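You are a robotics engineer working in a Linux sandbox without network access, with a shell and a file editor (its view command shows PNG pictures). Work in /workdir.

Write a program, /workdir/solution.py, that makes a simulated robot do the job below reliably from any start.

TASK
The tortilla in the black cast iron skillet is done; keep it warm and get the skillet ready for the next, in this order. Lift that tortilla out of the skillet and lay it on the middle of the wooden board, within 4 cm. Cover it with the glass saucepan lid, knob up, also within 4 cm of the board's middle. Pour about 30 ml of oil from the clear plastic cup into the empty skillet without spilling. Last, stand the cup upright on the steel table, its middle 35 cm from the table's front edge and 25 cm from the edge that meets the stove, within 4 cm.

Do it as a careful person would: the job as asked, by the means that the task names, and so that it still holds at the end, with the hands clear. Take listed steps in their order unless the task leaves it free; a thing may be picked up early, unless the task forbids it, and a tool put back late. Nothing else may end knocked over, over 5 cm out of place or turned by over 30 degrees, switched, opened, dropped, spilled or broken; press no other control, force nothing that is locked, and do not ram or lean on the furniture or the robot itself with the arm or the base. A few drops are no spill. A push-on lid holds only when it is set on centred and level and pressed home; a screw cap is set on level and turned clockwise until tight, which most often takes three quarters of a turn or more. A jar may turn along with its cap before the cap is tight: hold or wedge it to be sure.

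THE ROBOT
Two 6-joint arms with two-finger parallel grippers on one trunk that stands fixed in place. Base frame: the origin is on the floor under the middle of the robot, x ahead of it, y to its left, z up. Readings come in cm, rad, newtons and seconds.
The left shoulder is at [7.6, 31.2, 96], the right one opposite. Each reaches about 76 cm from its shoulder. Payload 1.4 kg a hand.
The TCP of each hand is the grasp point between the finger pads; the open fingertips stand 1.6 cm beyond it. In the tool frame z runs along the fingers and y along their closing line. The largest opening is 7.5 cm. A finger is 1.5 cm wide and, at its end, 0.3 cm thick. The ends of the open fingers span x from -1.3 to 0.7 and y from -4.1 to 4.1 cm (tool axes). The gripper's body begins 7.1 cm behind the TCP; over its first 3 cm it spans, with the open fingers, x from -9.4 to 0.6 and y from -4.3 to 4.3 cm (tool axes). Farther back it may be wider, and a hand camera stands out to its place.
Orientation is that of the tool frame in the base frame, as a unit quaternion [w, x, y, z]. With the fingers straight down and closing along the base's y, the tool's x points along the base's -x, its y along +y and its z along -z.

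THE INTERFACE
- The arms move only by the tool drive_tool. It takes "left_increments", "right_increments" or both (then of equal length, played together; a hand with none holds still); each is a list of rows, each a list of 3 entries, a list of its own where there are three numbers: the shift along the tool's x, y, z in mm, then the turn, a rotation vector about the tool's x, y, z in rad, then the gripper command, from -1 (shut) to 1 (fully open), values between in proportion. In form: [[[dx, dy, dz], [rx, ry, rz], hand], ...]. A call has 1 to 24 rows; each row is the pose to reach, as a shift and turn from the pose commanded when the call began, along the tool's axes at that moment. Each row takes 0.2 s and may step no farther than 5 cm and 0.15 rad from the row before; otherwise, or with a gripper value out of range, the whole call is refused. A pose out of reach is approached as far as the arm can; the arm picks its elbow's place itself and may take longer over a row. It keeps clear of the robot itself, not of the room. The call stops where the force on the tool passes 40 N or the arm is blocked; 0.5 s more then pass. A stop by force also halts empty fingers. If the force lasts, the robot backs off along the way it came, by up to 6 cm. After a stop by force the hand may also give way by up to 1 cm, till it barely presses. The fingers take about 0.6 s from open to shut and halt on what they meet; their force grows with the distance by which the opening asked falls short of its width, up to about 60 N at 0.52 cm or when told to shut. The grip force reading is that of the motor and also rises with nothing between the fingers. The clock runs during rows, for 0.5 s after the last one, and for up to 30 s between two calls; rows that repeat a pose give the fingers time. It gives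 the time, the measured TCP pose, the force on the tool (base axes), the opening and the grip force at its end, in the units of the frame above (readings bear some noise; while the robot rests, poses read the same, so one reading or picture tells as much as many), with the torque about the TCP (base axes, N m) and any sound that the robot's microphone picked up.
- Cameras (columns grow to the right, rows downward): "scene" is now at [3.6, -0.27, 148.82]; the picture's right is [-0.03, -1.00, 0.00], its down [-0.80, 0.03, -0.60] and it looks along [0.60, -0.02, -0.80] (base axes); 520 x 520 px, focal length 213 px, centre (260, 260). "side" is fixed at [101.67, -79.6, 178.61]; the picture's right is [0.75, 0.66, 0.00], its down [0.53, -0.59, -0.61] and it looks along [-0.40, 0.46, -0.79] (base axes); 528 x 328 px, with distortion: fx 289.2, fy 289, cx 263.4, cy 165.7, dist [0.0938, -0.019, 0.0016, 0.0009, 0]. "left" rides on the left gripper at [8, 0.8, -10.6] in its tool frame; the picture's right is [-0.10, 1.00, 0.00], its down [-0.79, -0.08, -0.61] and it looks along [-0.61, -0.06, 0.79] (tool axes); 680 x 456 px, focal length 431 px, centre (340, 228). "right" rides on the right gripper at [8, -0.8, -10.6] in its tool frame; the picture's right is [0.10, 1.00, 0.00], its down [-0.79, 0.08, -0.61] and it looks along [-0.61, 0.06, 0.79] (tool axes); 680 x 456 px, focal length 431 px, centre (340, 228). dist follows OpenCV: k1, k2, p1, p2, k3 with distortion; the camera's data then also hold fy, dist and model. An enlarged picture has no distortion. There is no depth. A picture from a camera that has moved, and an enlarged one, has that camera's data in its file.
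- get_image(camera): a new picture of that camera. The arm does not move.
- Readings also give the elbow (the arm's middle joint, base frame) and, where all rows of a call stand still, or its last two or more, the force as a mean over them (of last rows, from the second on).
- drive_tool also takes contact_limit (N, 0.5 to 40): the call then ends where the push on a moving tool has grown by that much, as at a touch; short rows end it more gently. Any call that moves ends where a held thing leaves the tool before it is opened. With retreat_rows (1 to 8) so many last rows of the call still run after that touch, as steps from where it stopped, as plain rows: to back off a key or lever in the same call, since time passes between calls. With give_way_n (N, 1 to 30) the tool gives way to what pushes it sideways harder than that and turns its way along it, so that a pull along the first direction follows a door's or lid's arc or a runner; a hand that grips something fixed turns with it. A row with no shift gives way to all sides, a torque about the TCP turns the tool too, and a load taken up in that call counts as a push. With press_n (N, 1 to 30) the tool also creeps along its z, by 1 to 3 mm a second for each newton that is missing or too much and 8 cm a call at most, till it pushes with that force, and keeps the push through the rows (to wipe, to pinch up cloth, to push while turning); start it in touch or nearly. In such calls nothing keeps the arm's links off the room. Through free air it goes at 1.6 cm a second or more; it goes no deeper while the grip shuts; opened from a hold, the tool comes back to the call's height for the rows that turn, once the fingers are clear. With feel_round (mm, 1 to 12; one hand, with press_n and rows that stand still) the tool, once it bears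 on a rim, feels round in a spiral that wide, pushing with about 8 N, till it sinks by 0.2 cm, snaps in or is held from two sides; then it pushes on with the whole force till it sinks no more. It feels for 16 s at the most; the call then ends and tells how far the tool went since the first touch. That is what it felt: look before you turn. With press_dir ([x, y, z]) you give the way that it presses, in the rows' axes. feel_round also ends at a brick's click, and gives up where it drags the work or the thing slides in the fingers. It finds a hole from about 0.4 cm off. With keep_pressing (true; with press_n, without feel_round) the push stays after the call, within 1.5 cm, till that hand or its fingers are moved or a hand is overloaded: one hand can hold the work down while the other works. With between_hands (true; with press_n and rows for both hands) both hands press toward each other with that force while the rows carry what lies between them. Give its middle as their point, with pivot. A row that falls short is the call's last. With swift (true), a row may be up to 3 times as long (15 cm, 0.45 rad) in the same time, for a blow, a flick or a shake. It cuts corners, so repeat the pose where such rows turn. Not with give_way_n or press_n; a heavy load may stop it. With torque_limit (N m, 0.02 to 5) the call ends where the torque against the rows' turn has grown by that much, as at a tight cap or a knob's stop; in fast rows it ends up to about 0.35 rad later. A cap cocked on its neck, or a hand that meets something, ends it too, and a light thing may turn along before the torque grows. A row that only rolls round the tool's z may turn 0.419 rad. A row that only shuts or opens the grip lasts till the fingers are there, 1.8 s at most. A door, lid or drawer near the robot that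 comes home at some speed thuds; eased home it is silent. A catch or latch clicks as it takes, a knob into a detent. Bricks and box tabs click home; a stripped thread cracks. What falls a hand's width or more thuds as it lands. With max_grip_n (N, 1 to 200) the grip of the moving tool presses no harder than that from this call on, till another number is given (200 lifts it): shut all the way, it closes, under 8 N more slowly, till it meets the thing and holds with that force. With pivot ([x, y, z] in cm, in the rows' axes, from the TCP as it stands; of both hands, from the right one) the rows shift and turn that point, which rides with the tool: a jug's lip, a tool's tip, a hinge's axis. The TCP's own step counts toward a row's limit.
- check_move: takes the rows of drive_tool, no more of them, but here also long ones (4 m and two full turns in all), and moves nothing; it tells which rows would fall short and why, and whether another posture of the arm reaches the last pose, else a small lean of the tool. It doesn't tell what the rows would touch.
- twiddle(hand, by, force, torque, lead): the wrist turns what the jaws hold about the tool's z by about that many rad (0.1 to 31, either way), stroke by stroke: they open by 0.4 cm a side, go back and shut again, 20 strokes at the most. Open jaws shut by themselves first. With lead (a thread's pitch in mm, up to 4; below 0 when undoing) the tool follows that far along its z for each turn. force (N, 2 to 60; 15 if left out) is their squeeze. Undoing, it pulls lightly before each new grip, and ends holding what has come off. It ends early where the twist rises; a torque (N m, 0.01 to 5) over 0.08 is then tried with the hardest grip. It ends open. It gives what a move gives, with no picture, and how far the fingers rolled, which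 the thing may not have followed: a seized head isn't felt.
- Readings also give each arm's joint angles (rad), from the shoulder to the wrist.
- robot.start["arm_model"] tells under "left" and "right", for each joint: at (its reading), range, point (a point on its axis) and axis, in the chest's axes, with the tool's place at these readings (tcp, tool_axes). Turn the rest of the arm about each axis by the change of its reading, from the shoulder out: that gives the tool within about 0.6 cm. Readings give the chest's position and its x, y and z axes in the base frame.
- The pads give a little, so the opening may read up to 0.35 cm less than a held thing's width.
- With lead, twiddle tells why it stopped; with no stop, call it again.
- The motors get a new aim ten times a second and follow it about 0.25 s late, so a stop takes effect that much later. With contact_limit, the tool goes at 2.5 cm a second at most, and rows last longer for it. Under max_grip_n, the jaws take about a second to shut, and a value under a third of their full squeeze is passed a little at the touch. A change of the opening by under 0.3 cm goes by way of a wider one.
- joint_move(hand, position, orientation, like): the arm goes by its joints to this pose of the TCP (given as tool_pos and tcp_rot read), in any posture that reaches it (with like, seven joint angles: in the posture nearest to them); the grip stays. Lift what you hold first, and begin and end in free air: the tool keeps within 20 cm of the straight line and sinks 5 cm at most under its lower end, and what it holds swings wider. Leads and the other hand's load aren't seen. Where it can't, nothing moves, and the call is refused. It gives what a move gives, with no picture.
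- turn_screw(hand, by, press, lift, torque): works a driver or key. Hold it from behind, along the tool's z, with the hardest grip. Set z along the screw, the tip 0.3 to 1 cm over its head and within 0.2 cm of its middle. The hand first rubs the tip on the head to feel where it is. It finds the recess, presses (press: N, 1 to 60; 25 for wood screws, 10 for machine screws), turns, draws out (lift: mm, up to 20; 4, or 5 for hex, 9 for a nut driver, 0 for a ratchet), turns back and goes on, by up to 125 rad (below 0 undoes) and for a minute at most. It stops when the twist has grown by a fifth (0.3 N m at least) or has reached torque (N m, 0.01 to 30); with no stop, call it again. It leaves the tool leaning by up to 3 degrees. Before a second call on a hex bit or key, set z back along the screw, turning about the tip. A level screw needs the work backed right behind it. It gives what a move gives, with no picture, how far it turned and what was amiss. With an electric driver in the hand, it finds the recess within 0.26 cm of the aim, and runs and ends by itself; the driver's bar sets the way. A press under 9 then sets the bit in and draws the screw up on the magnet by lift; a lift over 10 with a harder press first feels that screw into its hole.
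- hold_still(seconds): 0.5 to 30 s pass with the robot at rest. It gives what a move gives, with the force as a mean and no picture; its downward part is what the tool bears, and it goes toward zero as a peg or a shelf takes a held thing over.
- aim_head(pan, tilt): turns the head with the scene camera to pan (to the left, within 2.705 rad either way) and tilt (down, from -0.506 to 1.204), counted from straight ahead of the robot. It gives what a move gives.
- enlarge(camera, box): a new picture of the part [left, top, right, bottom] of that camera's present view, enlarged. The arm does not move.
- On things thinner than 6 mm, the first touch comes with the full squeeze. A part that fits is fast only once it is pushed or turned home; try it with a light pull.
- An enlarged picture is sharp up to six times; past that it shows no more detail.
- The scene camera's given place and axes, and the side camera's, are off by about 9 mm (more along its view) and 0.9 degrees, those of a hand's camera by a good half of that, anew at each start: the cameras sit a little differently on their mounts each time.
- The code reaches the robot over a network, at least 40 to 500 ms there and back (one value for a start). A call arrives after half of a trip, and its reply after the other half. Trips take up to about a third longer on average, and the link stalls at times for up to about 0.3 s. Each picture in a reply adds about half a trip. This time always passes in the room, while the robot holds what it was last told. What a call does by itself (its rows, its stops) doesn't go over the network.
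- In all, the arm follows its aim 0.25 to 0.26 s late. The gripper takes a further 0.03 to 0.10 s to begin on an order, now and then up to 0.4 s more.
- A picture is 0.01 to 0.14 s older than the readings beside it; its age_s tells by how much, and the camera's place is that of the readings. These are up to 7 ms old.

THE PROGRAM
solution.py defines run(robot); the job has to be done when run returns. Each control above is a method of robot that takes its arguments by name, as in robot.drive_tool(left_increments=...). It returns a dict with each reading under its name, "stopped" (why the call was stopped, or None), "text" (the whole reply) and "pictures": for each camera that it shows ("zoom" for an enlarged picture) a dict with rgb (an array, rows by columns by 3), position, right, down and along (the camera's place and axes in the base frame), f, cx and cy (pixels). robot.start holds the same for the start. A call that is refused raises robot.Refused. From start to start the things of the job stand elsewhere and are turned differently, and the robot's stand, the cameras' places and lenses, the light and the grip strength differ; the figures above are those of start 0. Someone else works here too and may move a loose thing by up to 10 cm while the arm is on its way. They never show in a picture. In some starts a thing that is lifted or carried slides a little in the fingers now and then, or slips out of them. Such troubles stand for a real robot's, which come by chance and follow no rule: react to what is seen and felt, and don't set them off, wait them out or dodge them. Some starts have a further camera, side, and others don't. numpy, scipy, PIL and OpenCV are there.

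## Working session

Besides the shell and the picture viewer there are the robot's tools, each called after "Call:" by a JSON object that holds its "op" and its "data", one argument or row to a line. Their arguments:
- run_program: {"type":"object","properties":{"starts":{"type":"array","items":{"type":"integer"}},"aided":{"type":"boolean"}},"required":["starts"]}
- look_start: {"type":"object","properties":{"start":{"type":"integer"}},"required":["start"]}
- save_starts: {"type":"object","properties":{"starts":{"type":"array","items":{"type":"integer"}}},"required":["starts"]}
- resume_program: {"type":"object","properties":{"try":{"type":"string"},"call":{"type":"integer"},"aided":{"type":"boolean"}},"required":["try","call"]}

Start 0 reads:
time: 0.0
left_tool_pos: [23.62, 46.29, 103.44]
left_tcp_rot: [-0.002, -0.003, 1.0, 0.004]
left_contact_force: [0.0, -0.2, -0.5]
left_moment: [0.03, -0.01, 0.0]
left_finger_gap: 7.49
left_finger_force: 0.0
left_joint angles: [-0.632, 0.024, 0.0, 1.585, 1.531, 1.58, -0.627]
left_elbow: [8.1, 31.61, 122.39]
right_tool_pos: [29.0, -37.72, 88.43]
right_tcp_rot: [-0.005, -0.005, 1.0, -0.002]
right_contact_force: [0.7, -0.2, -0.6]
right_moment: [0.02, -0.01, 0.01]
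right_finger_gap: 7.49
right_finger_force: 0.1
right_joint angles: [-0.269, 0.129, 0.0, 2.079, 0.942, 1.578, -0.279]
right_elbow: [11.21, -31.39, 122.22]
chest position: [-0.0, 0.01, 95.99]
chest axes: [[1.0, 0.0, 0.0], [0.0, 1.0, 0.0], [0.0, 0.0, 1.0]]
head pan, tilt: [-0.033, 0.922]
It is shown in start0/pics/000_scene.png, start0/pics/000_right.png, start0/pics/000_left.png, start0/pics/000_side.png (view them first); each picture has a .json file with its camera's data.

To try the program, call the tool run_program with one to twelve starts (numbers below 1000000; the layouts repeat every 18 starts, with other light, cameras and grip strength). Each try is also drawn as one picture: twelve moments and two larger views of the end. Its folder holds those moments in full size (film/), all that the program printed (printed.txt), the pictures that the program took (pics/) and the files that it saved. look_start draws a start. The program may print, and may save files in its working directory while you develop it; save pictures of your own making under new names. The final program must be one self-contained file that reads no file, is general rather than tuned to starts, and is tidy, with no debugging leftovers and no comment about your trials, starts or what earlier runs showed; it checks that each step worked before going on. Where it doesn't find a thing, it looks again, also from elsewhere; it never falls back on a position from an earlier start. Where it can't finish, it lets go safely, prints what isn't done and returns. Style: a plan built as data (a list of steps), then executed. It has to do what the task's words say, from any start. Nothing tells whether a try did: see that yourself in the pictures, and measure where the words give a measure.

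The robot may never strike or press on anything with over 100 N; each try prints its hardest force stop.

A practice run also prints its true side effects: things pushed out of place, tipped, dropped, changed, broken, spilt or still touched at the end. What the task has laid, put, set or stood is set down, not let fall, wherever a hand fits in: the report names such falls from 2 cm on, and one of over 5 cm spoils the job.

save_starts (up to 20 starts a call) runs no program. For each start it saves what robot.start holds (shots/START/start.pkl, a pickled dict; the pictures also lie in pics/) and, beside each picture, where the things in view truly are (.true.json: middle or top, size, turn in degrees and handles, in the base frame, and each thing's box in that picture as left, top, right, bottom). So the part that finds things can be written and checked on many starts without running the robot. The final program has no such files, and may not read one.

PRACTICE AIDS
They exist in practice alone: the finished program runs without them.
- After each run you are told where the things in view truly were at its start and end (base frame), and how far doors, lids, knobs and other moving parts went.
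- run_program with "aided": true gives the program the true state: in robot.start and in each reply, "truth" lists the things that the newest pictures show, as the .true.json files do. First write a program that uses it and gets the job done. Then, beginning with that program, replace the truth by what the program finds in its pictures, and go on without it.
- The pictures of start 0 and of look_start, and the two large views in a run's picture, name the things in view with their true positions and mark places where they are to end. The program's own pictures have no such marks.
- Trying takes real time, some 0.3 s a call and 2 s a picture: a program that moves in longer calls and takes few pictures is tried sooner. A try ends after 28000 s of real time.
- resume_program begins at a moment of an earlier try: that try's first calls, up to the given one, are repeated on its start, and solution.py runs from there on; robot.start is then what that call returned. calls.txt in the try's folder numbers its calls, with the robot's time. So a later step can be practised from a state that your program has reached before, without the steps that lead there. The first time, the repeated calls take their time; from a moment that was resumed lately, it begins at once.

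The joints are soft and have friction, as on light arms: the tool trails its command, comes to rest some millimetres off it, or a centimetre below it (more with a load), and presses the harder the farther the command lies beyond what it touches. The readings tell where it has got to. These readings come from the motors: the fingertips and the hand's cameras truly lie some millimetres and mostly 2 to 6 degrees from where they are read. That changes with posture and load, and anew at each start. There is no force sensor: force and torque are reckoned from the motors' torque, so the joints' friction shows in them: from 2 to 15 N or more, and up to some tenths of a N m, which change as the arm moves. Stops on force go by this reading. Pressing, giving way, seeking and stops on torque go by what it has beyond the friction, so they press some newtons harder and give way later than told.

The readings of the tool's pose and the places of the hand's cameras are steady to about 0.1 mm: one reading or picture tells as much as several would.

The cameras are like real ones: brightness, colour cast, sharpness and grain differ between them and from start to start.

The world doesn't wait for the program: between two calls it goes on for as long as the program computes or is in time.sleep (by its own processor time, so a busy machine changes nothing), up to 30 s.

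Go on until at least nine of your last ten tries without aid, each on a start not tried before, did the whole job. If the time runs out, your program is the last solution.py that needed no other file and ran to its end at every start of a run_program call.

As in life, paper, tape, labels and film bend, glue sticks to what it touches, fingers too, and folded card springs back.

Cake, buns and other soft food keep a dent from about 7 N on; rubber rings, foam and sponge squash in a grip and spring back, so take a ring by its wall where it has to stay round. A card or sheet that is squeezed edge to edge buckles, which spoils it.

```bash
cd /workdir; ls -laR . | head -60; cat start0/pics/*.json; nproc; free -g; python3 -c "import cv2, numpy, scipy, PIL; print(cv2.__version__, numpy.__version__, scipy.__version__, PIL.__version__)"; python3 --version
```

```text
.:
total 16
drwxr-xr-x  4 agent agent 4096 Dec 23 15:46 .
drwxr-xr-x 22 root  root  4096 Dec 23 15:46 ..
drwxr-xr-x  2 agent agent 4096 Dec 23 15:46 pics
drwxr-xr-x  3 agent agent 4096 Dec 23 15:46 start0

./pics:
total 8
drwxr-xr-x 2 agent agent 4096 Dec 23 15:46 .
drwxr-xr-x 4 agent agent 4096 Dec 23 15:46 ..

./start0:
total 12
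drwxr-xr-x 3 agent agent 4096 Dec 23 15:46 .
drwxr-xr-x 4 agent agent 4096 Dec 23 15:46 ..
drwxr-xr-x 2 agent agent 4096 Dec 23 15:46 pics

./start0/pics:
total 1344
drwxr-xr-x 2 agent agent   4096 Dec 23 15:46 .
drwxr-xr-x 3 agent agent   4096 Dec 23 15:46 ..
-rw-r--r-- 1 agent agent    193 Jan  1  1970 000_left.json
-rw-r--r-- 1 agent agent 379561 Jan  1  1970 000_left.png
-rw-r--r-- 1 agent agent    194 Jan  1  1970 000_right.json
-rw-r--r-- 1 agent agent 360130 Jan  1  1970 000_right.png
-rw-r--r-- 1 agent agent    193 Jan  1  1970 000_scene.json
-rw-r--r-- 1 agent agent 330955 Jan  1  1970 000_scene.png
-rw-r--r-- 1 agent agent    273 Jan  1  1970 000_side.json
-rw-r--r-- 1 agent agent 276351 Jan  1  1970 000_side.png
{"position": [15.71, 46.99, 114.1], "right": [0.092, 0.9957, 0.0082], "down": [0.79, -0.0779, 0.6082], "along": [0.6063, -0.0494, -0.7938], "f": 430.9, "cx": 340.0, "cy": 228.0, "age_s": 0.017}{"position": [21.18, -38.55, 99.1], "right": [-0.1077, 0.9942, -0.0027], "down": [0.793, 0.0875, 0.6029], "along": [0.5996, 0.0628, -0.7978], "f": 430.9, "cx": 340.0, "cy": 228.0, "age_s": 0.03}{"position": [3.6, -0.27, 148.82], "right": [-0.0327, -0.9995, 0.0], "down": [-0.7963, 0.026, -0.6043], "along": [0.604, -0.0198, -0.7967], "f": 212.7, "cx": 260.0, "cy": 260.0, "age_s": 0.033}{"position": [101.67, -79.6, 178.61], "right": [0.7487, 0.6629, 0.0], "down": [0.5255, -0.5935, -0.6096], "along": [-0.4041, 0.4564, -0.7927], "f": 289.2, "cx": 263.4, "cy": 165.7, "fy": 289.0, "dist": [0.0938, -0.019, 0.0016, 0.0009, 0], "model": "radial", "age_s": 0.107}2
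               total        used        free      shared  buff/cache   available
Mem:               3           0           3           0           0           3
Swap:              0           0           0
4.12.0 2.3.5 1.16.1 12.3.0
Python 3.13.15
```

View /workdir/start0/pics/000_scene.png

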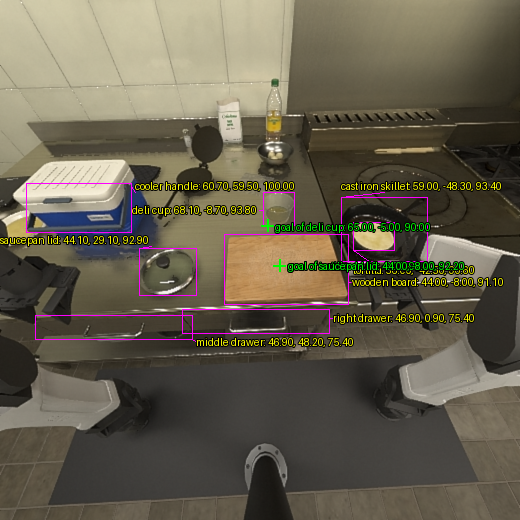

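View /workdir/start0/pics/000_right.png

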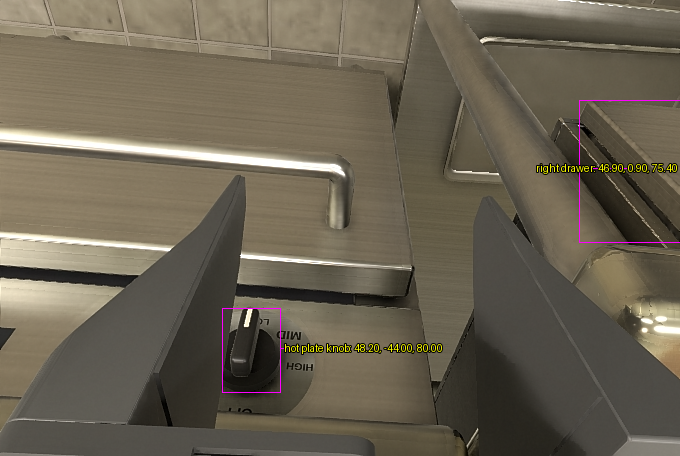

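View /workdir/start0/pics/000_left.png

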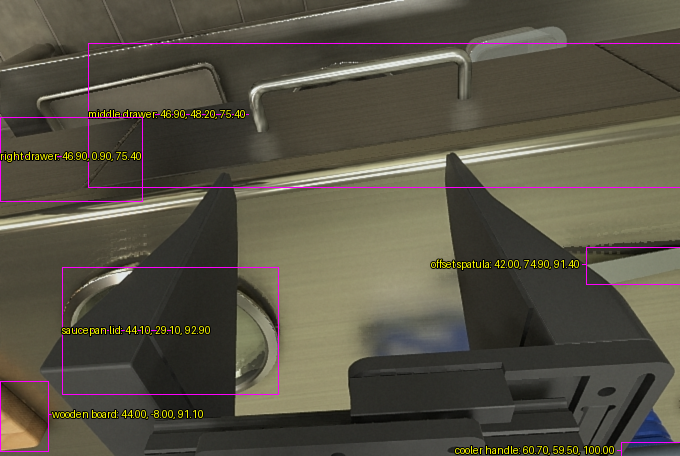

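View /workdir/start0/pics/000_side.png

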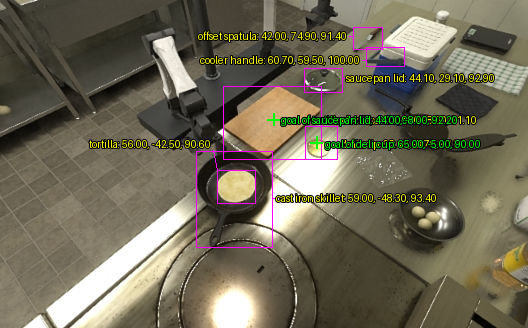

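Call:
{"op": "save_starts", "data": {
  "starts": [0,1,2,3,4,5,6,7,8,9,10,11,12,13,14,15,16,17]
}}

```text
shots/0: start.pkl, pics/000_scene.true.json, pics/000_right.true.json, pics/000_left.true.json, pics/000_side.true.json
shots/1: start.pkl, pics/000_scene.true.json, pics/000_right.true.json, pics/000_left.true.json, pics/000_side.true.json
shots/2: start.pkl, pics/000_scene.true.json, pics/000_right.true.json, pics/000_left.true.json, pics/000_side.true.json
shots/3: start.pkl, pics/000_scene.true.json, pics/000_right.true.json, pics/000_left.true.json, pics/000_side.true.json
shots/4: start.pkl, pics/000_scene.true.json, pics/000_right.true.json, pics/000_left.true.json, pics/000_side.true.json
shots/5: start.pkl, pics/000_scene.true.json, pics/000_right.true.json, pics/000_left.true.json, pics/000_side.true.json
shots/6: start.pkl, pics/000_scene.true.json, pics/000_right.true.json, pics/000_left.true.json, pics/000_side.true.json
shots/7: start.pkl, pics/000_scene.true.json, pics/000_right.true.json, pics/000_left.true.json, pics/000_side.true.json
shots/8: start.pkl, pics/000_scene.true.json, pics/000_right.true.json, pics/000_left.true.json, pics/000_side.true.json
shots/9: start.pkl, pics/000_scene.true.json, pics/000_right.true.json, pics/000_left.true.json, pics/000_side.true.json
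shots/10: start.pkl, pics/000_scene.true.json, pics/000_right.true.json, pics/000_left.true.json, pics/000_side.true.json
shots/11: start.pkl, pics/000_scene.true.json, pics/000_right.true.json, pics/000_left.true.json, pics/000_side.true.json
shots/12: start.pkl, pics/000_scene.true.json, pics/000_right.true.json, pics/000_left.true.json, pics/000_side.true.json
shots/13: start.pkl, pics/000_scene.true.json, pics/000_right.true.json, pics/000_left.true.json, pics/000_side.true.json
shots/14: start.pkl, pics/000_scene.true.json, pics/000_right.true.json, pics/000_left.true.json, pics/000_side.true.json
shots/15: start.pkl, pics/000_scene.true.json, pics/000_right.true.json, pics/000_left.true.json, pics/000_side.true.json
shots/16: start.pkl, pics/000_scene.true.json, pics/000_right.true.json, pics/000_left.true.json, pics/000_side.true.json
shots/17: start.pkl, pics/000_scene.true.json, pics/000_right.true.json, pics/000_left.true.json, pics/000_side.true.json
```

```bash
cd /workdir; ls -R shots/0; cat shots/0/pics/000_scene.true.json; echo; cat shots/0/pics/000_side.true.json; echo; python3 -c "
import pickle
s=pickle.load(open('shots/0/start.pkl','rb'))
for k,v in s.items():
    if k=='pictures':
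        for c,p in v.items(): print(c,{a:(b.shape if hasattr(b,'shape') and b.ndim==3 else b) for a,b in p.items()})
    else: print(k,repr(v))
"
```

```text
shots/0:
pics
start.pkl

shots/0/pics:
000_left.json
000_left.png
000_left.true.json
000_right.json
000_right.png
000_right.true.json
000_scene.json
000_scene.png
000_scene.true.json
000_side.json
000_side.png
000_side.true.json
{"time_s": 0.0, "things": [{"name": "tortilla", "centre": [56.0, -42.5, 90.6], "corners": [[63.0, -42.5, 90.6], [57.0, -35.4, 90.6], [49.2, -41.6, 90.6], [56.0, -49.6, 90.6]], "top_z": 90.6, "own_corners": [[59.5, -48.6, 90.6], [62.0, -39.1, 90.6], [52.5, -36.4, 90.6], [49.9, -46.0, 90.6]], "lies_open": 1.0, "box": [353, 222, 394, 250]}, {"name": "board", "top": [44.0, -8.0, 92.2], "size": [33.1, 22.5], "yaw": -90.0}, {"name": "saucepan lid", "centre": [44.1, 29.1, 92.9], "size": [18.0, 18.0, 5.8], "yaw": 1.0, "tilt": 0, "foot_top_z": [90.0, 95.8], "handles": [[44.1, 29.1, 95.2]], "box": [139, 248, 196, 295]}, {"name": "deli cup", "centre": [68.1, -8.7, 93.8], "size": [11.6, 11.3, 7.7], "yaw": 8.0, "tilt": 0, "foot_top_z": [90.0, 97.7], "box": [263, 192, 294, 225]}, {"name": "cast iron skillet", "centre": [59.0, -48.3, 93.4], "size": [38.3, 25.7, 6.8], "yaw": -59.0, "tilt": 0, "foot_top_z": [90.0, 96.8], "box": [341, 197, 427, 261]}, {"name": "steel table", "top": [70.0, 48.1, 90.0], "size": [150.0, 76.0], "yaw": -90.0}, {"name": "hot plate knob", "centre": [48.2, -44.0, 80.0], "handles": [[47.0, -44.0, 80.0]], "moves": "turns", "axis": [-1.0, 0.0, 0.0], "pivot": [49.8, -44.0, 80.0], "now": 180.0, "shut_open": [0.0, 180.0]}, {"name": "wooden board", "centre": [44.0, -8.0, 91.1], "size": [36.0, 25.0, 2.2], "yaw": -90.0, "tilt": 0, "foot_top_z": [90.0, 92.2], "box": [224, 234, 348, 304]}, {"name":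 "middle drawer", "centre": [46.9, 48.2, 75.4], "handles": [[27.4, 48.1, 78.5]], "moves": "slides", "axis": [-1.0, 0.0, 0.0], "now": 0.0, "shut_open": [0.0, 38.0], "box": [35, 315, 192, 339]}, {"name": "cooler handle", "centre": [60.7, 59.5, 100.0], "handles": [[57.0, 59.5, 98.5]], "moves": "turns", "axis": [0.0, -1.0, 0.0], "pivot": [70.5, 59.5, 104.0], "now": 112.0, "shut_open": [112.0, 0.0], "box": [26, 183, 131, 232]}, {"name": "offset spatula", "centre": [42.0, 74.9, 91.4], "size": [27.4, 2.6, 2.8], "yaw": -90.0, "tilt": 6, "foot_top_z": [88.7, 94.1]}, {"name": "right drawer", "centre": [46.9, 0.9, 75.4], "handles": [[27.4, 0.8, 78.5]], "moves": "slides", "axis": [-1.0, 0.0, 0.0], "now": 0.0, "shut_open": [0.0, 38.0], "box": [182, 309, 329, 333]}]}
{"time_s": 0.0, "things": [{"name": "tortilla", "centre": [56.0, -42.5, 90.6], "corners": [[63.0, -42.5, 90.6], [57.0, -35.4, 90.6], [49.2, -41.6, 90.6], [56.0, -49.6, 90.6]], "top_z": 90.6, "own_corners": [[59.5, -48.6, 90.6], [62.0, -39.1, 90.6], [52.5, -36.4, 90.6], [49.9, -46.0, 90.6]], "lies_open": 1.0, "box": [217, 170, 255, 203]}, {"name": "board", "top": [44.0, -8.0, 92.2], "size": [33.1, 22.5], "yaw": -90.0}, {"name": "saucepan lid", "centre": [44.1, 29.1, 92.9], "size": [18.0, 18.0, 5.8], "yaw": 1.0, "tilt": 0, "foot_top_z": [90.0, 95.8], "handles": [[44.1, 29.1, 95.2]], "box": [304, 68, 342, 92]}, {"name": "deli cup", "centre": [68.1, -8.7, 93.8], "size": [11.6, 11.3, 7.7], "yaw": 8.0, "tilt": 0, "foot_top_z": [90.0, 97.7], "box": [305, 126, 337, 159]}, {"name": "cast iron skillet", "centre": [59.0, -48.3, 93.4], "size": [38.3, 25.7, 6.8], "yaw": -59.0, "tilt": 0, "foot_top_z": [90.0, 96.8], "box": [196, 151, 272, 247]}, {"name": "steel table", "top": [70.0, 48.1, 90.0], "size": [150.0, 76.0], "yaw": -90.0}, {"name":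 "hot plate knob", "centre": [48.2, -44.0, 80.0], "handles": [[47.0, -44.0, 80.0]], "moves": "turns", "axis": [-1.0, 0.0, 0.0], "pivot": [49.8, -44.0, 80.0], "now": 180.0, "shut_open": [0.0, 180.0]}, {"name": "wooden board", "centre": [44.0, -8.0, 91.1], "size": [36.0, 25.0, 2.2], "yaw": -90.0, "tilt": 0, "foot_top_z": [90.0, 92.2], "box": [223, 86, 321, 159]}, {"name": "middle drawer", "centre": [46.9, 48.2, 75.4], "handles": [[27.4, 48.1, 78.5]], "moves": "slides", "axis": [-1.0, 0.0, 0.0], "now": 0.0, "shut_open": [0.0, 38.0]}, {"name": "cooler handle", "centre": [60.7, 59.5, 100.0], "handles": [[57.0, 59.5, 98.5]], "moves": "turns", "axis": [0.0, -1.0, 0.0], "pivot": [70.5, 59.5, 104.0], "now": 112.0, "shut_open": [112.0, 0.0], "box": [366, 47, 404, 66]}, {"name": "offset spatula", "centre": [42.0, 74.9, 91.4], "size": [27.4, 2.6, 2.8], "yaw": -90.0, "tilt": 6, "foot_top_z": [88.7, 94.1], "box": [353, 27, 382, 49]}, {"name": "right drawer", "centre": [46.9, 0.9, 75.4], "handles": [[27.4, 0.8, 78.5]], "moves": "slides", "axis": [-1.0, 0.0, 0.0], "now": 0.0, "shut_open": [0.0, 38.0]}]}
stopped None
text 'time: 0.0\nleft_tool_pos: [23.62, 46.29, 103.44]\nleft_tcp_rot: [-0.002, -0.003, 1.0, 0.004]\nleft_contact_force: [0.0, -0.2, -0.5]\nleft_moment: [0.03, -0.01, 0.0]\nleft_finger_gap: 7.49\nleft_finger_force: 0.0\nleft_joint angles: [-0.632, 0.024, 0.0, 1.585, 1.531, 1.58, -0.627]\nleft_elbow: [8.1, 31.61, 122.39]\nright_tool_pos: [29.0, -37.72, 88.43]\nright_tcp_rot: [-0.005, -0.005, 1.0, -0.002]\nright_contact_force: [0.7, -0.2, -0.6]\nright_moment: [0.02, -0.01, 0.01]\nright_finger_gap: 7.49\nright_finger_force: 0.1\nright_joint angles: [-0.269, 0.129, 0.0, 2.079, 0.942, 1.578, -0.279]\nright_elbow: [11.21, -31.39, 122.22]\nchest position: [-0.0, 0.01, 95.99]\nchest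 axes: [[1.0, 0.0, 0.0], [0.0, 1.0, 0.0], [0.0, 0.0, 1.0]]\nhead pan, tilt: [-0.033, 0.922]'
time 0.0
left_tool_pos [23.62, 46.29, 103.44]
left_tcp_rot [-0.002, -0.003, 1.0, 0.004]
left_contact_force [0.0, -0.2, -0.5]
left_moment [0.03, -0.01, 0.0]
left_finger_gap 7.49
left_finger_force 0.0
left_joint angles [-0.632, 0.024, 0.0, 1.585, 1.531, 1.58, -0.627]
left_elbow [8.1, 31.61, 122.39]
right_tool_pos [29.0, -37.72, 88.43]
right_tcp_rot [-0.005, -0.005, 1.0, -0.002]
right_contact_force [0.7, -0.2, -0.6]
right_moment [0.02, -0.01, 0.01]
right_finger_gap 7.49
right_finger_force 0.1
right_joint angles [-0.269, 0.129, 0.0, 2.079, 0.942, 1.578, -0.279]
right_elbow [11.21, -31.39, 122.22]
chest position [-0.0, 0.01, 95.99]
chest axes [[1.0, 0.0, 0.0], [0.0, 1.0, 0.0], [0.0, 0.0, 1.0]]
head pan, tilt [-0.033, 0.922]
scene {'position': array([  3.6 ,  -0.27, 148.82]), 'right': array([-0.0327, -0.9995,  0.    ]), 'down': array([-0.7963,  0.026 , -0.6043]), 'along': array([ 0.604 , -0.0198, -0.7967]), 'f': 212.7, 'cx': 260.0, 'cy': 260.0, 'age_s': 0.033, 'rgb': (520, 520, 3)}
right {'position': array([ 21.18, -38.55,  99.1 ]), 'right': array([-0.1077,  0.9942, -0.0027]), 'down': array([0.793 , 0.0875, 0.6029]), 'along': array([ 0.5996,  0.0628, -0.7978]), 'f': 430.9, 'cx': 340.0, 'cy': 228.0, 'age_s': 0.03, 'rgb': (456, 680, 3)}
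left {'position': array([ 15.71,  46.99, 114.1 ]), 'right': array([0.092 , 0.9957, 0.0082]), 'down': array([ 0.79  , -0.0779,  0.6082]), 'along': array([ 0.6063, -0.0494, -0.7938]), 'f': 430.9, 'cx': 340.0, 'cy': 228.0, 'age_s': 0.017, 'rgb': (456, 680, 3)}
side {'position': array([101.67, -79.6 , 178.61]), 'right': array([0.7487, 0.6629, 0.    ]), 'down': array([ 0.5255, -0.5935, -0.6096]), 'along': array([-0.4041,  0.4564, -0.7927]), 'f': 289.2, 'cx': 263.4, 'cy': 165.7, 'fy': 289.0, 'dist': array([ 0.0938, -0.019 ,  0.0016,  0.0009,  0.    ]), 'model': 'radial', 'age_s': 0.107, 'rgb': (328, 528, 3)}
arm_model {'left': {'at': [-0.63163, 0.02409, 0.0, 1.58441, 1.53065, 1.57987, -0.62622], 'range': [[-2.58309, 3.01942], [-1.53589, 2.05949], [0.0, 0.0], [0.03491, 3.05433], [-1.53589, 1.53589], [0.03491, 3.10669], [-2.05949, 2.05949]], 'point': [[6.0, 30.0, -4.09], [7.62, 31.18, 0.0], [7.62, 31.18, 0.0], [8.13, 31.55, 26.39], [28.07, 46.14, 31.47], [31.27, 48.49, 24.08], [28.07, 46.19, 20.54]], 'axis': [[0.0, 0.0, -1.0], [-0.5905, 0.8071, 0.0], [0.0, 0.0, 0.0], [-0.5905, 0.8071, 0.0], [-0.5905, 0.8071, 0.0], [0.8071, 0.5905, 0.0025], [0.0033, -0.0088, 1.0]], 'slides': [False, False, False, False, False, False, False], 'tcp': [23.63, 46.28, 7.45], 'tool_axes': [[-1.0, -0.0055, 0.0033], [-0.0055, 0.9999, 0.0088], [-0.0033, 0.0088, -1.0]]}, 'right': {'at': [-0.26948, 0.12985, 0.0, 2.07851, 0.9423, 1.5769, -0.27943], 'range': [[-2.58309, 3.01942], [-1.53589, 2.05949], [0.0, 0.0], [0.03491, 3.05433], [-1.53589, 1.53589], [0.03491, 3.10669], [-2.05949, 2.05949]], 'point': [[6.0, -30.0, -4.09], [7.93, -30.53, 0.0], [7.93, -30.53, 0.0], [11.22, -31.44, 26.18], [33.64, -37.63, 16.42], [37.38, -38.67, 8.98], [33.54, -37.63, 5.49]], 'axis': [[0.0, 0.0, 1.0], [0.2662, 0.9639, 0.0], [0.0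, 0.0, 0.0], [0.2662, 0.9639, 0.0], [0.2662, 0.9639, 0.0], [-0.9639, 0.2662, 0.0091], [-0.0104, -0.0035, -0.9999]], 'slides': [False, False, False, False, False, False, False], 'tcp': [29.0, -37.72, -7.57], 'tool_axes': [[-0.9999, -0.0099, 0.0104], [-0.0099, 0.9999, -0.0034], [-0.0104, -0.0035, -0.9999]]}}
```

```bash
cd /workdir; cat > tab.py <<'E'
import json,pickle,sys,glob,os
for s in sorted(int(x) for x in os.listdir('shots')):
    st=pickle.load(open(f'shots/{s}/start.pkl','rb'))
    T={}
    for f in glob.glob(f'shots/{s}/pics/*.true.json'):
        for t in json.load(open(f))['things']: T[t['name']]=t
    print('==',s,'L',st['left_tool_pos'],st['left_tcp_rot'],'R',st['right_tool_pos'],st['right_tcp_rot'],'chest',st['chest position'],'head',st['head pan, tilt'],list(st['pictures']), st['pictures']['scene']['f'], st['pictures']['right']['f'])
    for n in ['tortilla','cast iron skillet','wooden board','saucepan lid','deli cup','steel table']:
        t=T.get(n)
        if t: print('   ',n,t.get('centre',t.get('top')),t.get('size'),t.get('yaw'),t.get('foot_top_z'), t.get('corners',''))
    print('    others',[n for n in T if n not in ['tortilla','cast iron skillet','wooden board','saucepan lid','deli cup','steel table']])
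E
python3 tab.py
python3 -c "
from PIL import Image
for k in range(2):
    W=Image.new('RGB',(520*3,520*3))
    for i in range(9):
        W.paste(Image.open(f'shots/{k*9+i}/pics/000_scene.png'),(i%3*520,i//3*520))
    W.save(f'pics/m{k}.png')
"
```

```text
== 0 L [23.62, 46.29, 103.44] [-0.002, -0.003, 1.0, 0.004] R [29.0, -37.72, 88.43] [-0.005, -0.005, 1.0, -0.002] chest [-0.0, 0.01, 95.99] head [-0.033, 0.922] ['scene', 'right', 'left', 'side'] 212.7 430.9
    tortilla [56.0, -42.5, 90.6] None None None [[63.0, -42.5, 90.6], [57.0, -35.4, 90.6], [49.2, -41.6, 90.6], [56.0, -49.6, 90.6]]
    cast iron skillet [59.0, -48.3, 93.4] [38.3, 25.7, 6.8] -59.0 [90.0, 96.8] 
    wooden board [44.0, -8.0, 91.1] [36.0, 25.0, 2.2] -90.0 [90.0, 92.2] 
    saucepan lid [44.1, 29.1, 92.9] [18.0, 18.0, 5.8] 1.0 [90.0, 95.8] 
    deli cup [68.1, -8.7, 93.8] [11.6, 11.3, 7.7] 8.0 [90.0, 97.7] 
    steel table [70.0, 48.1, 90.0] [150.0, 76.0] -90.0 None 
    others ['board', 'hot plate knob', 'middle drawer', 'cooler handle', 'offset spatula', 'right drawer']
== 1 L [23.77, 46.16, 103.39] [0.004, -0.004, 1.0, -0.001] R [37.86, -40.87, 88.45] [0.0, -0.004, 1.0, -0.002] chest [-0.01, -0.01, 95.98] head [0.007, 1.086] ['scene', 'right', 'left', 'side'] 198.1 430.9
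    tortilla [62.6, -41.2, 90.6] None None None [[69.8, -40.5, 90.6], [62.1, -34.3, 90.6], [55.8, -42.7, 90.6], [64.1, -48.0, 90.6]]
    cast iron skillet [58.2, -46.0, 93.4] [38.3, 25.7, 6.8] -129.0 [90.0, 96.8] 
    wooden board [44.0, -8.0, 91.1] [36.0, 25.0, 2.2] -90.0 [90.0, 92.2] 
    saucepan lid [37.8, 25.0, 92.9] [18.0, 18.0, 5.8] 76.0 [90.0, 95.8] 
    deli cup [64.7, -4.2, 93.8] [11.6, 11.3, 7.7] -100.0 [90.0, 97.7] 
    steel table [70.0, 48.1, 90.0] [150.0, 76.0] -90.0 None 
    others ['board', 'hot plate knob', 'middle drawer', 'cooler handle', 'offset spatula', 'right drawer']
== 2 L [23.68, 46.27, 103.42] [0.0, -0.003, 1.0, 0.004] R [29.35, -37.58, 88.41] [0.003, -0.005, 1.0, 0.003] chest [-0.01, -0.01, 96.0] head [-0.024, 0.761] ['scene', 'right', 'left', 'side'] 232.7 430.9
    tortilla [54.7, -43.7, 90.6] None None None [[60.0, -48.5, 90.6], [59.5, -38.5, 90.6], [50.1, -38.2, 90.6], [49.5, -48.1, 90.6]]
    cast iron skillet [61.1, -45.4, 93.4] [38.3, 25.7, 6.8] -12.0 [90.0, 96.8] 
    wooden board [44.0, -8.0, 91.1] [36.0, 25.0, 2.2] -90.0 [90.0, 92.2] 
    saucepan lid [47.0, 25.9, 92.9] [18.0, 18.0, 5.8] 24.0 [90.0, 95.8] 
    deli cup [71.0, -17.1, 93.8] [11.6, 11.3, 7.7] -160.0 [90.0, 97.7] 
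    steel table [70.0, 48.1, 90.0] [150.0, 76.0] -90.0 None 
    others ['board', 'hot plate knob', 'middle drawer', 'cooler handle', 'offset spatula', 'right drawer']
== 3 L [30.61, 29.78, 103.32] [0.003, 0.005, 1.0, -0.003] R [23.81, -46.12, 103.42] [0.005, 0.001, 1.0, 0.001] chest [0.0, 0.0, 96.01] head [-0.166, 0.728] ['scene', 'right', 'left', 'side'] 214.3 430.9
    tortilla [63.7, -53.2, 90.6] None None None [[69.7, -57.0, 90.6], [67.3, -47.4, 90.6], [57.2, -50.3, 90.6], [60.8, -59.6, 90.6]]
    cast iron skillet [57.1, -53.6, 93.4] [38.3, 25.7, 6.8] -173.0 [90.0, 96.8] 
    wooden board [44.0, -18.0, 91.1] [36.0, 25.0, 2.2] -90.0 [90.0, 92.2] 
    saucepan lid [51.0, 17.0, 92.9] [18.0, 18.0, 5.8] 7.0 [90.0, 95.8] 
    deli cup [73.6, -27.7, 93.8] [11.6, 11.3, 7.7] -179.0 [90.0, 97.7] 
    others ['board', 'middle drawer', 'hot plate knob', 'cooler handle', 'offset spatula', 'cooler lid']
== 4 L [30.33, 29.82, 103.22] [-0.008, 0.004, 1.0, -0.004] R [23.67, -46.23, 103.39] [-0.001, 0.004, 1.0, -0.003] chest [-0.01, -0.0, 96.0] head [-0.073, 0.827] ['scene', 'right', 'left', 'side'] 195.3 430.9
    tortilla [57.8, -50.6, 90.6] None None None [[64.8, -50.2, 90.6], [58.4, -43.4, 90.6], [51.0, -50.0, 90.6], [58.1, -57.7, 90.6]]
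    cast iron skillet [61.1, -56.2, 93.4] [38.3, 25.7, 6.8] -56.0 [90.0, 96.8] 
    wooden board [42.3, -16.4, 91.1] [36.0, 25.0, 2.2] -80.0 [90.0, 92.2] 
    saucepan lid [42.7, 22.6, 92.9] [18.0, 18.0, 5.8] -170.0 [90.0, 95.8] 
    deli cup [73.6, -23.5, 93.8] [11.6, 11.3, 7.7] 88.0 [90.0, 97.7] 
    steel table [70.0, 38.1, 90.0] [150.0, 76.0] -90.0 None 
    others ['board', 'middle drawer', 'hot plate knob', 'cooler handle', 'offset spatula', 'cooler lid']
== 5 L [30.79, 29.97, 88.49] [0.005, 0.004, 1.0, 0.002] R [29.9, -24.44, 88.42] [0.0, 0.001, 1.0, 0.003] chest [0.0, -0.01, 95.99] head [-0.024, 0.819] ['scene', 'right', 'left', 'side'] 254.6 430.9
    tortilla [59.0, -47.4, 90.6] None None None [[65.6, -45.2, 90.6], [56.8, -40.6, 90.6], [52.8, -50.3, 90.6], [62.1, -53.8, 90.6]]
    cast iron skillet [63.7, -51.9, 93.4] [38.3, 25.7, 6.8] -41.0 [90.0, 96.8] 
    wooden board [49.0, -13.0, 91.1] [36.0, 25.0, 2.2] -90.0 [90.0, 92.2] 
    saucepan lid [47.5, 28.4, 92.9] [18.0, 18.0, 5.8] 131.0 [90.0, 95.8] 
    deli cup [72.7, -14.9, 93.8] [11.6, 11.3, 7.7] -94.0 [90.0, 97.7] 
    others ['board', 'middle drawer', 'right drawer', 'hot plate knob', 'cooler handle']
== 6 L [24.86, 47.13, 102.74] [0.011, -0.002, 1.0, 0.012] R [37.62, -40.58, 88.46] [-0.004, -0.005, 1.0, 0.005] chest [-0.01, -0.01, 96.02] head [0.003, 0.801] ['scene', 'right', 'left', 'side'] 242.6 430.9
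    tortilla [64.2, -40.0, 90.6] None None None [[70.5, -43.4, 90.6], [67.6, -33.9, 90.6], [58.5, -35.8, 90.6], [60.2, -45.6, 90.6]]
    cast iron skillet [70.8, -40.1, 93.4] [38.3, 25.7, 6.8] 2.0 [90.0, 96.8] 
    wooden board [44.0, -8.0, 91.1] [36.0, 25.0, 2.2] -90.0 [90.0, 92.2] 
    saucepan lid [51.1, 27.5, 92.9] [18.0, 18.0, 5.8] -93.0 [90.0, 95.8] 
    deli cup [74.2, -20.5, 93.8] [11.6, 11.3, 7.7] -9.0 [90.0, 97.7] 
    others ['board', 'hot plate knob', 'middle drawer', 'cooler handle', 'offset spatula', 'right drawer']
== 7 L [23.71, 46.23, 103.42] [0.0, -0.002, 1.0, 0.003] R [29.22, -37.61, 88.36] [0.0, -0.004, 1.0, 0.002] chest [0.0, 0.02, 95.99] head [0.052, 0.993] ['scene', 'right', 'left', 'side'] 220.6 430.9
    tortilla [58.2, -43.1, 90.6] None None None [[64.5, -46.3, 90.6], [62.2, -37.2, 90.6], [52.5, -39.2, 90.6], [55.1, -49.4, 90.6]]
    cast iron skillet [59.2, -49.6, 93.4] [38.3, 25.7, 6.8] -78.0 [90.0, 96.8] 
    wooden board [44.0, -8.0, 91.1] [36.0, 25.0, 2.2] -90.0 [90.0, 92.2] 
    saucepan lid [40.6, 30.8, 92.9] [18.0, 18.0, 5.8] -113.0 [90.0, 95.8] 
    deli cup [67.4, -7.4, 93.8] [11.6, 11.3, 7.7] 73.0 [90.0, 97.7] 
    steel table [70.0, 48.1, 90.0] [150.0, 76.0] -90.0 None 
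    others ['board', 'hot plate knob', 'middle drawer', 'cooler handle', 'offset spatula', 'right drawer']
== 8 L [30.67, 30.09, 88.47] [0.003, -0.001, 1.0, -0.002] R [29.99, -24.57, 88.42] [0.003, 0.0, 1.0, -0.003] chest [-0.01, -0.01, 96.01] head [-0.084, 0.702] ['scene', 'right', 'left', 'side'] 249.4 430.9
    tortilla [64.4, -49.0, 90.6] None None None [[69.1, -54.2, 90.6], [69.7, -44.3, 90.6], [59.2, -44.6, 90.6], [59.8, -54.5, 90.6]]
    cast iron skillet [62.2, -55.2, 93.4] [38.3, 25.7, 6.8] -107.0 [90.0, 96.8] 
    wooden board [49.0, -13.0, 91.1] [36.0, 25.0, 2.2] -90.0 [90.0, 92.2] 
    saucepan lid [54.1, 21.3, 92.9] [18.0, 18.0, 5.8] -30.0 [90.0, 95.8] 
    deli cup [75.0, -23.5, 93.8] [11.6, 11.3, 7.7] -14.0 [90.0, 97.7] 
    others ['board', 'middle drawer', 'right drawer', 'hot plate knob', 'cooler handle']
== 9 L [30.58, 30.22, 103.32] [0.002, -0.001, 1.0, 0.003] R [23.67, -46.25, 103.45] [0.0, 0.003, 1.0, -0.003] chest [0.01, 0.0, 95.99] head [-0.08, 1.018] ['scene', 'right', 'left', 'side'] 265.3 430.9
    tortilla [57.9, -53.5, 90.6] None None None [[63.3, -57.8, 90.6], [63.0, -48.5, 90.6], [53.1, -48.5, 90.6], [53.5, -58.9, 90.6]]
    cast iron skillet [57.5, -60.0, 93.4] [38.3, 25.7, 6.8] -90.0 [90.0, 96.8] 
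    wooden board [41.3, -16.1, 91.1] [36.0, 25.0, 2.2] 88.0 [90.0, 92.2] 
    saucepan lid [44.3, 23.2, 92.9] [18.0, 18.0, 5.8] -43.0 [90.0, 95.8] 
    deli cup [71.8, -30.2, 93.8] [11.6, 11.3, 7.7] 104.0 [90.0, 97.7] 
    steel table [70.0, 38.1, 90.0] [150.0, 76.0] -90.0 None 
    others ['board', 'middle drawer', 'hot plate knob', 'cooler handle', 'offset spatula', 'cooler lid', 'beach cooler']
== 10 L [23.85, 46.47, 103.51] [0.005, -0.002, 1.0, 0.01] R [29.3, -37.8, 88.43] [0.001, -0.004, 1.0, -0.004] chest [-0.0, -0.01, 95.98] head [-0.014, 0.747] ['scene', 'right', 'left', 'side'] 199.4 430.9
    tortilla [54.4, -43.4, 90.6] None None None [[61.4, -43.8, 90.6], [55.8, -36.4, 90.6], [47.7, -42.1, 90.6], [54.0, -50.5, 90.6]]
    cast iron skillet [57.1, -49.4, 93.4] [38.3, 25.7, 6.8] -62.0 [90.0, 96.8] 
    wooden board [44.0, -8.0, 91.1] [36.0, 25.0, 2.2] -90.0 [90.0, 92.2] 
    saucepan lid [46.4, 29.6, 92.9] [18.0, 18.0, 5.8] -86.0 [90.0, 95.8] 
    deli cup [70.3, -12.4, 93.8] [11.6, 11.3, 7.7] 20.0 [90.0, 97.7] 
    steel table [70.0, 48.1, 90.0] [150.0, 76.0] -90.0 None 
    others ['board', 'hot plate knob', 'middle drawer', 'cooler handle', 'offset spatula', 'right drawer']
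== 11 L [23.61, 46.18, 103.37] [-0.003, -0.003, 1.0, 0.001] R [37.92, -40.68, 88.44] [0.002, -0.006, 1.0, 0.003] chest [0.0, 0.01, 96.0] head [0.054, 0.77] ['scene', 'right', 'left', 'side'] 206.7 430.9
    tortilla [62.7, -39.7, 90.6] None None None [[68.4, -43.7, 90.6], [66.8, -33.9, 90.6], [56.6, -36.4, 90.6], [59.3, -46.0, 90.6]]
    cast iron skillet [61.8, -46.2, 93.4] [38.3, 25.7, 6.8] -95.0 [90.0, 96.8] 
    wooden board [44.0, -8.0, 91.1] [36.0, 25.0, 2.2] -90.0 [90.0, 92.2] 
    saucepan lid [47.5, 27.9, 92.9] [18.0, 18.0, 5.8] 59.0 [90.0, 95.8] 
    deli cup [69.1, -11.9, 93.8] [11.6, 11.3, 7.7] -111.0 [90.0, 97.7] 
    others ['board', 'hot plate knob', 'middle drawer', 'cooler handle', 'offset spatula', 'right drawer']
== 12 L [23.68, 46.33, 103.47] [0.0, -0.003, 1.0, 0.005] R [29.43, -37.88, 88.43] [0.004, -0.005, 1.0, -0.005] chest [0.01, -0.01, 96.0] head [0.024, 0.768] ['scene', 'right', 'left', 'side'] 220.7 430.9
    tortilla [63.5, -43.5, 90.6] None None None [[70.0, -46.3, 90.6], [65.4, -36.9, 90.6], [56.6, -41.6, 90.6], [60.8, -50.0, 90.6]]
    cast iron skillet [57.0, -44.0, 93.4] [38.3, 25.7, 6.8] -172.0 [90.0, 96.8] 
    wooden board [44.0, -8.0, 91.1] [36.0, 25.0, 2.2] -90.0 [90.0, 92.2] 
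    saucepan lid [39.1, 26.0, 92.9] [18.0, 18.0, 5.8] -179.0 [90.0, 95.8] 
    deli cup [70.4, -14.7, 93.8] [11.6, 11.3, 7.7] 18.0 [90.0, 97.7] 
    others ['board', 'hot plate knob', 'middle drawer', 'cooler handle', 'offset spatula', 'right drawer']
== 13 L [23.68, 46.3, 103.48] [0.0, -0.002, 1.0, 0.005] R [29.25, -37.6, 88.41] [0.001, -0.003, 1.0, 0.003] chest [-0.01, -0.02, 95.99] head [0.019, 0.922] ['scene', 'right', 'left', 'side'] 213.3 430.9
    tortilla [55.7, -41.3, 90.6] None None None [[62.0, -44.6, 90.6], [59.7, -35.6, 90.6], [49.9, -37.2, 90.6], [52.5, -47.4, 90.6]]
    cast iron skillet [62.2, -42.2, 93.4] [38.3, 25.7, 6.8] -4.0 [90.0, 96.8] 
    wooden board [44.0, -8.0, 91.1] [36.0, 25.0, 2.2] -90.0 [90.0, 92.2] 
    saucepan lid [42.8, 24.4, 92.9] [18.0, 18.0, 5.8] -127.0 [90.0, 95.8] 
    deli cup [68.5, -15.0, 93.8] [11.6, 11.3, 7.7] 0.0 [90.0, 97.7] 
    steel table [70.0, 48.1, 90.0] [150.0, 76.0] -90.0 None 
    others ['board', 'hot plate knob', 'middle drawer', 'cooler handle', 'offset spatula', 'right drawer']
== 14 L [30.63, 30.0, 103.32] [0.003, 0.004, 1.0, 0.003] R [23.65, -46.26, 103.46] [-0.001, 0.004, 1.0, -0.004] chest [-0.0, -0.01, 95.99] head [-0.192, 0.73] ['scene', 'right', 'left', 'side'] 196.9 430.9
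    tortilla [54.7, -51.6, 90.6] None None None [[61.5, -50.0, 90.6], [53.1, -44.7, 90.6], [48.3, -53.9, 90.6], [57.2, -58.3, 90.6]]
    cast iron skillet [59.0, -56.6, 93.4] [38.3, 25.7, 6.8] -46.0 [90.0, 96.8] 
    wooden board [44.0, -18.0, 91.1] [36.0, 25.0, 2.2] -90.0 [90.0, 92.2] 
    saucepan lid [43.9, 17.2, 92.9] [18.0, 18.0, 5.8] -92.0 [90.0, 95.8] 
    deli cup [76.9, -29.7, 93.8] [11.6, 11.3, 7.7] -17.0 [90.0, 97.7] 
    others ['board', 'middle drawer', 'hot plate knob', 'cooler handle', 'offset spatula', 'cooler lid', 'beach cooler']
== 15 L [23.7, 46.25, 103.45] [0.0, -0.003, 1.0, 0.004] R [29.04, -37.52, 88.45] [-0.003, -0.004, 1.0, 0.004] chest [0.0, -0.0, 96.0] head [-0.061, 0.831] ['scene', 'right', 'left', 'side'] 268.6 430.9
    tortilla [57.8, -40.6, 90.6] None None None [[63.3, -45.0, 90.6], [62.1, -35.2, 90.6], [52.8, -35.5, 90.6], [52.8, -45.4, 90.6]]
    cast iron skillet [64.3, -41.0, 93.4] [38.3, 25.7, 6.8] 0.0 [90.0, 96.8] 
    wooden board [44.0, -8.0, 91.1] [36.0, 25.0, 2.2] -90.0 [90.0, 92.2] 
    saucepan lid [44.0, 21.0, 92.9] [18.0, 18.0, 5.8] -90.0 [90.0, 95.8] 
    deli cup [65.0, -15.0, 93.8] [11.6, 11.3, 7.7] -90.0 [90.0, 97.7] 
    steel table [70.0, 48.1, 90.0] [150.0, 76.0] -90.0 None 
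    others ['board', 'hot plate knob', 'middle drawer', 'cooler handle', 'offset spatula', 'right drawer']
== 16 L [23.71, 46.34, 103.49] [0.001, -0.002, 1.0, 0.006] R [37.86, -40.8, 88.5] [0.001, -0.006, 1.0, -0.001] chest [-0.01, 0.02, 96.01] head [0.075, 0.89] ['scene', 'right', 'left', 'side'] 207.4 430.9
    tortilla [61.8, -39.8, 90.6] None None None [[67.9, -43.4, 90.6], [66.2, -34.2, 90.6], [56.4, -35.7, 90.6], [58.3, -46.0, 90.6]]
    cast iron skillet [61.6, -46.4, 93.4] [38.3, 25.7, 6.8] -89.0 [90.0, 96.8] 
    wooden board [44.0, -8.0, 91.1] [36.0, 25.0, 2.2] -90.0 [90.0, 92.2] 
    saucepan lid [48.3, 32.3, 92.9] [18.0, 18.0, 5.8] 12.0 [90.0, 95.8] 
    deli cup [69.9, -16.5, 93.8] [11.6, 11.3, 7.7] -87.0 [90.0, 97.7] 
    others ['board', 'hot plate knob', 'middle drawer', 'cooler handle', 'offset spatula', 'right drawer']
== 17 L [23.62, 46.28, 103.44] [-0.002, -0.003, 1.0, 0.005] R [29.01, -37.66, 88.48] [-0.004, 0.002, 1.0, -0.003] chest [0.01, 0.01, 96.01] head [-0.052, 1.068] ['scene', 'right', 'left', 'side'] 194.4 430.9
    tortilla [57.8, -40.6, 90.6] None None None [[63.3, -45.0, 90.6], [62.1, -35.2, 90.6], [52.8, -35.5, 90.6], [52.8, -45.4, 90.6]]
    cast iron skillet [64.3, -41.0, 93.4] [38.3, 25.7, 6.8] 0.0 [90.0, 96.8] 
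    wooden board [44.0, -8.0, 91.1] [36.0, 25.0, 2.2] -90.0 [90.0, 92.2] 
    saucepan lid [44.0, 21.0, 92.9] [18.0, 18.0, 5.8] -90.0 [90.0, 95.8] 
    deli cup [65.0, -15.0, 93.8] [11.6, 11.3, 7.7] -90.0 [90.0, 97.7] 
    steel table [70.0, 48.1, 90.0] [150.0, 76.0] -90.0 None 
    others ['board', 'hot plate knob', 'middle drawer', 'cooler handle', 'offset spatula', 'right drawer']
```

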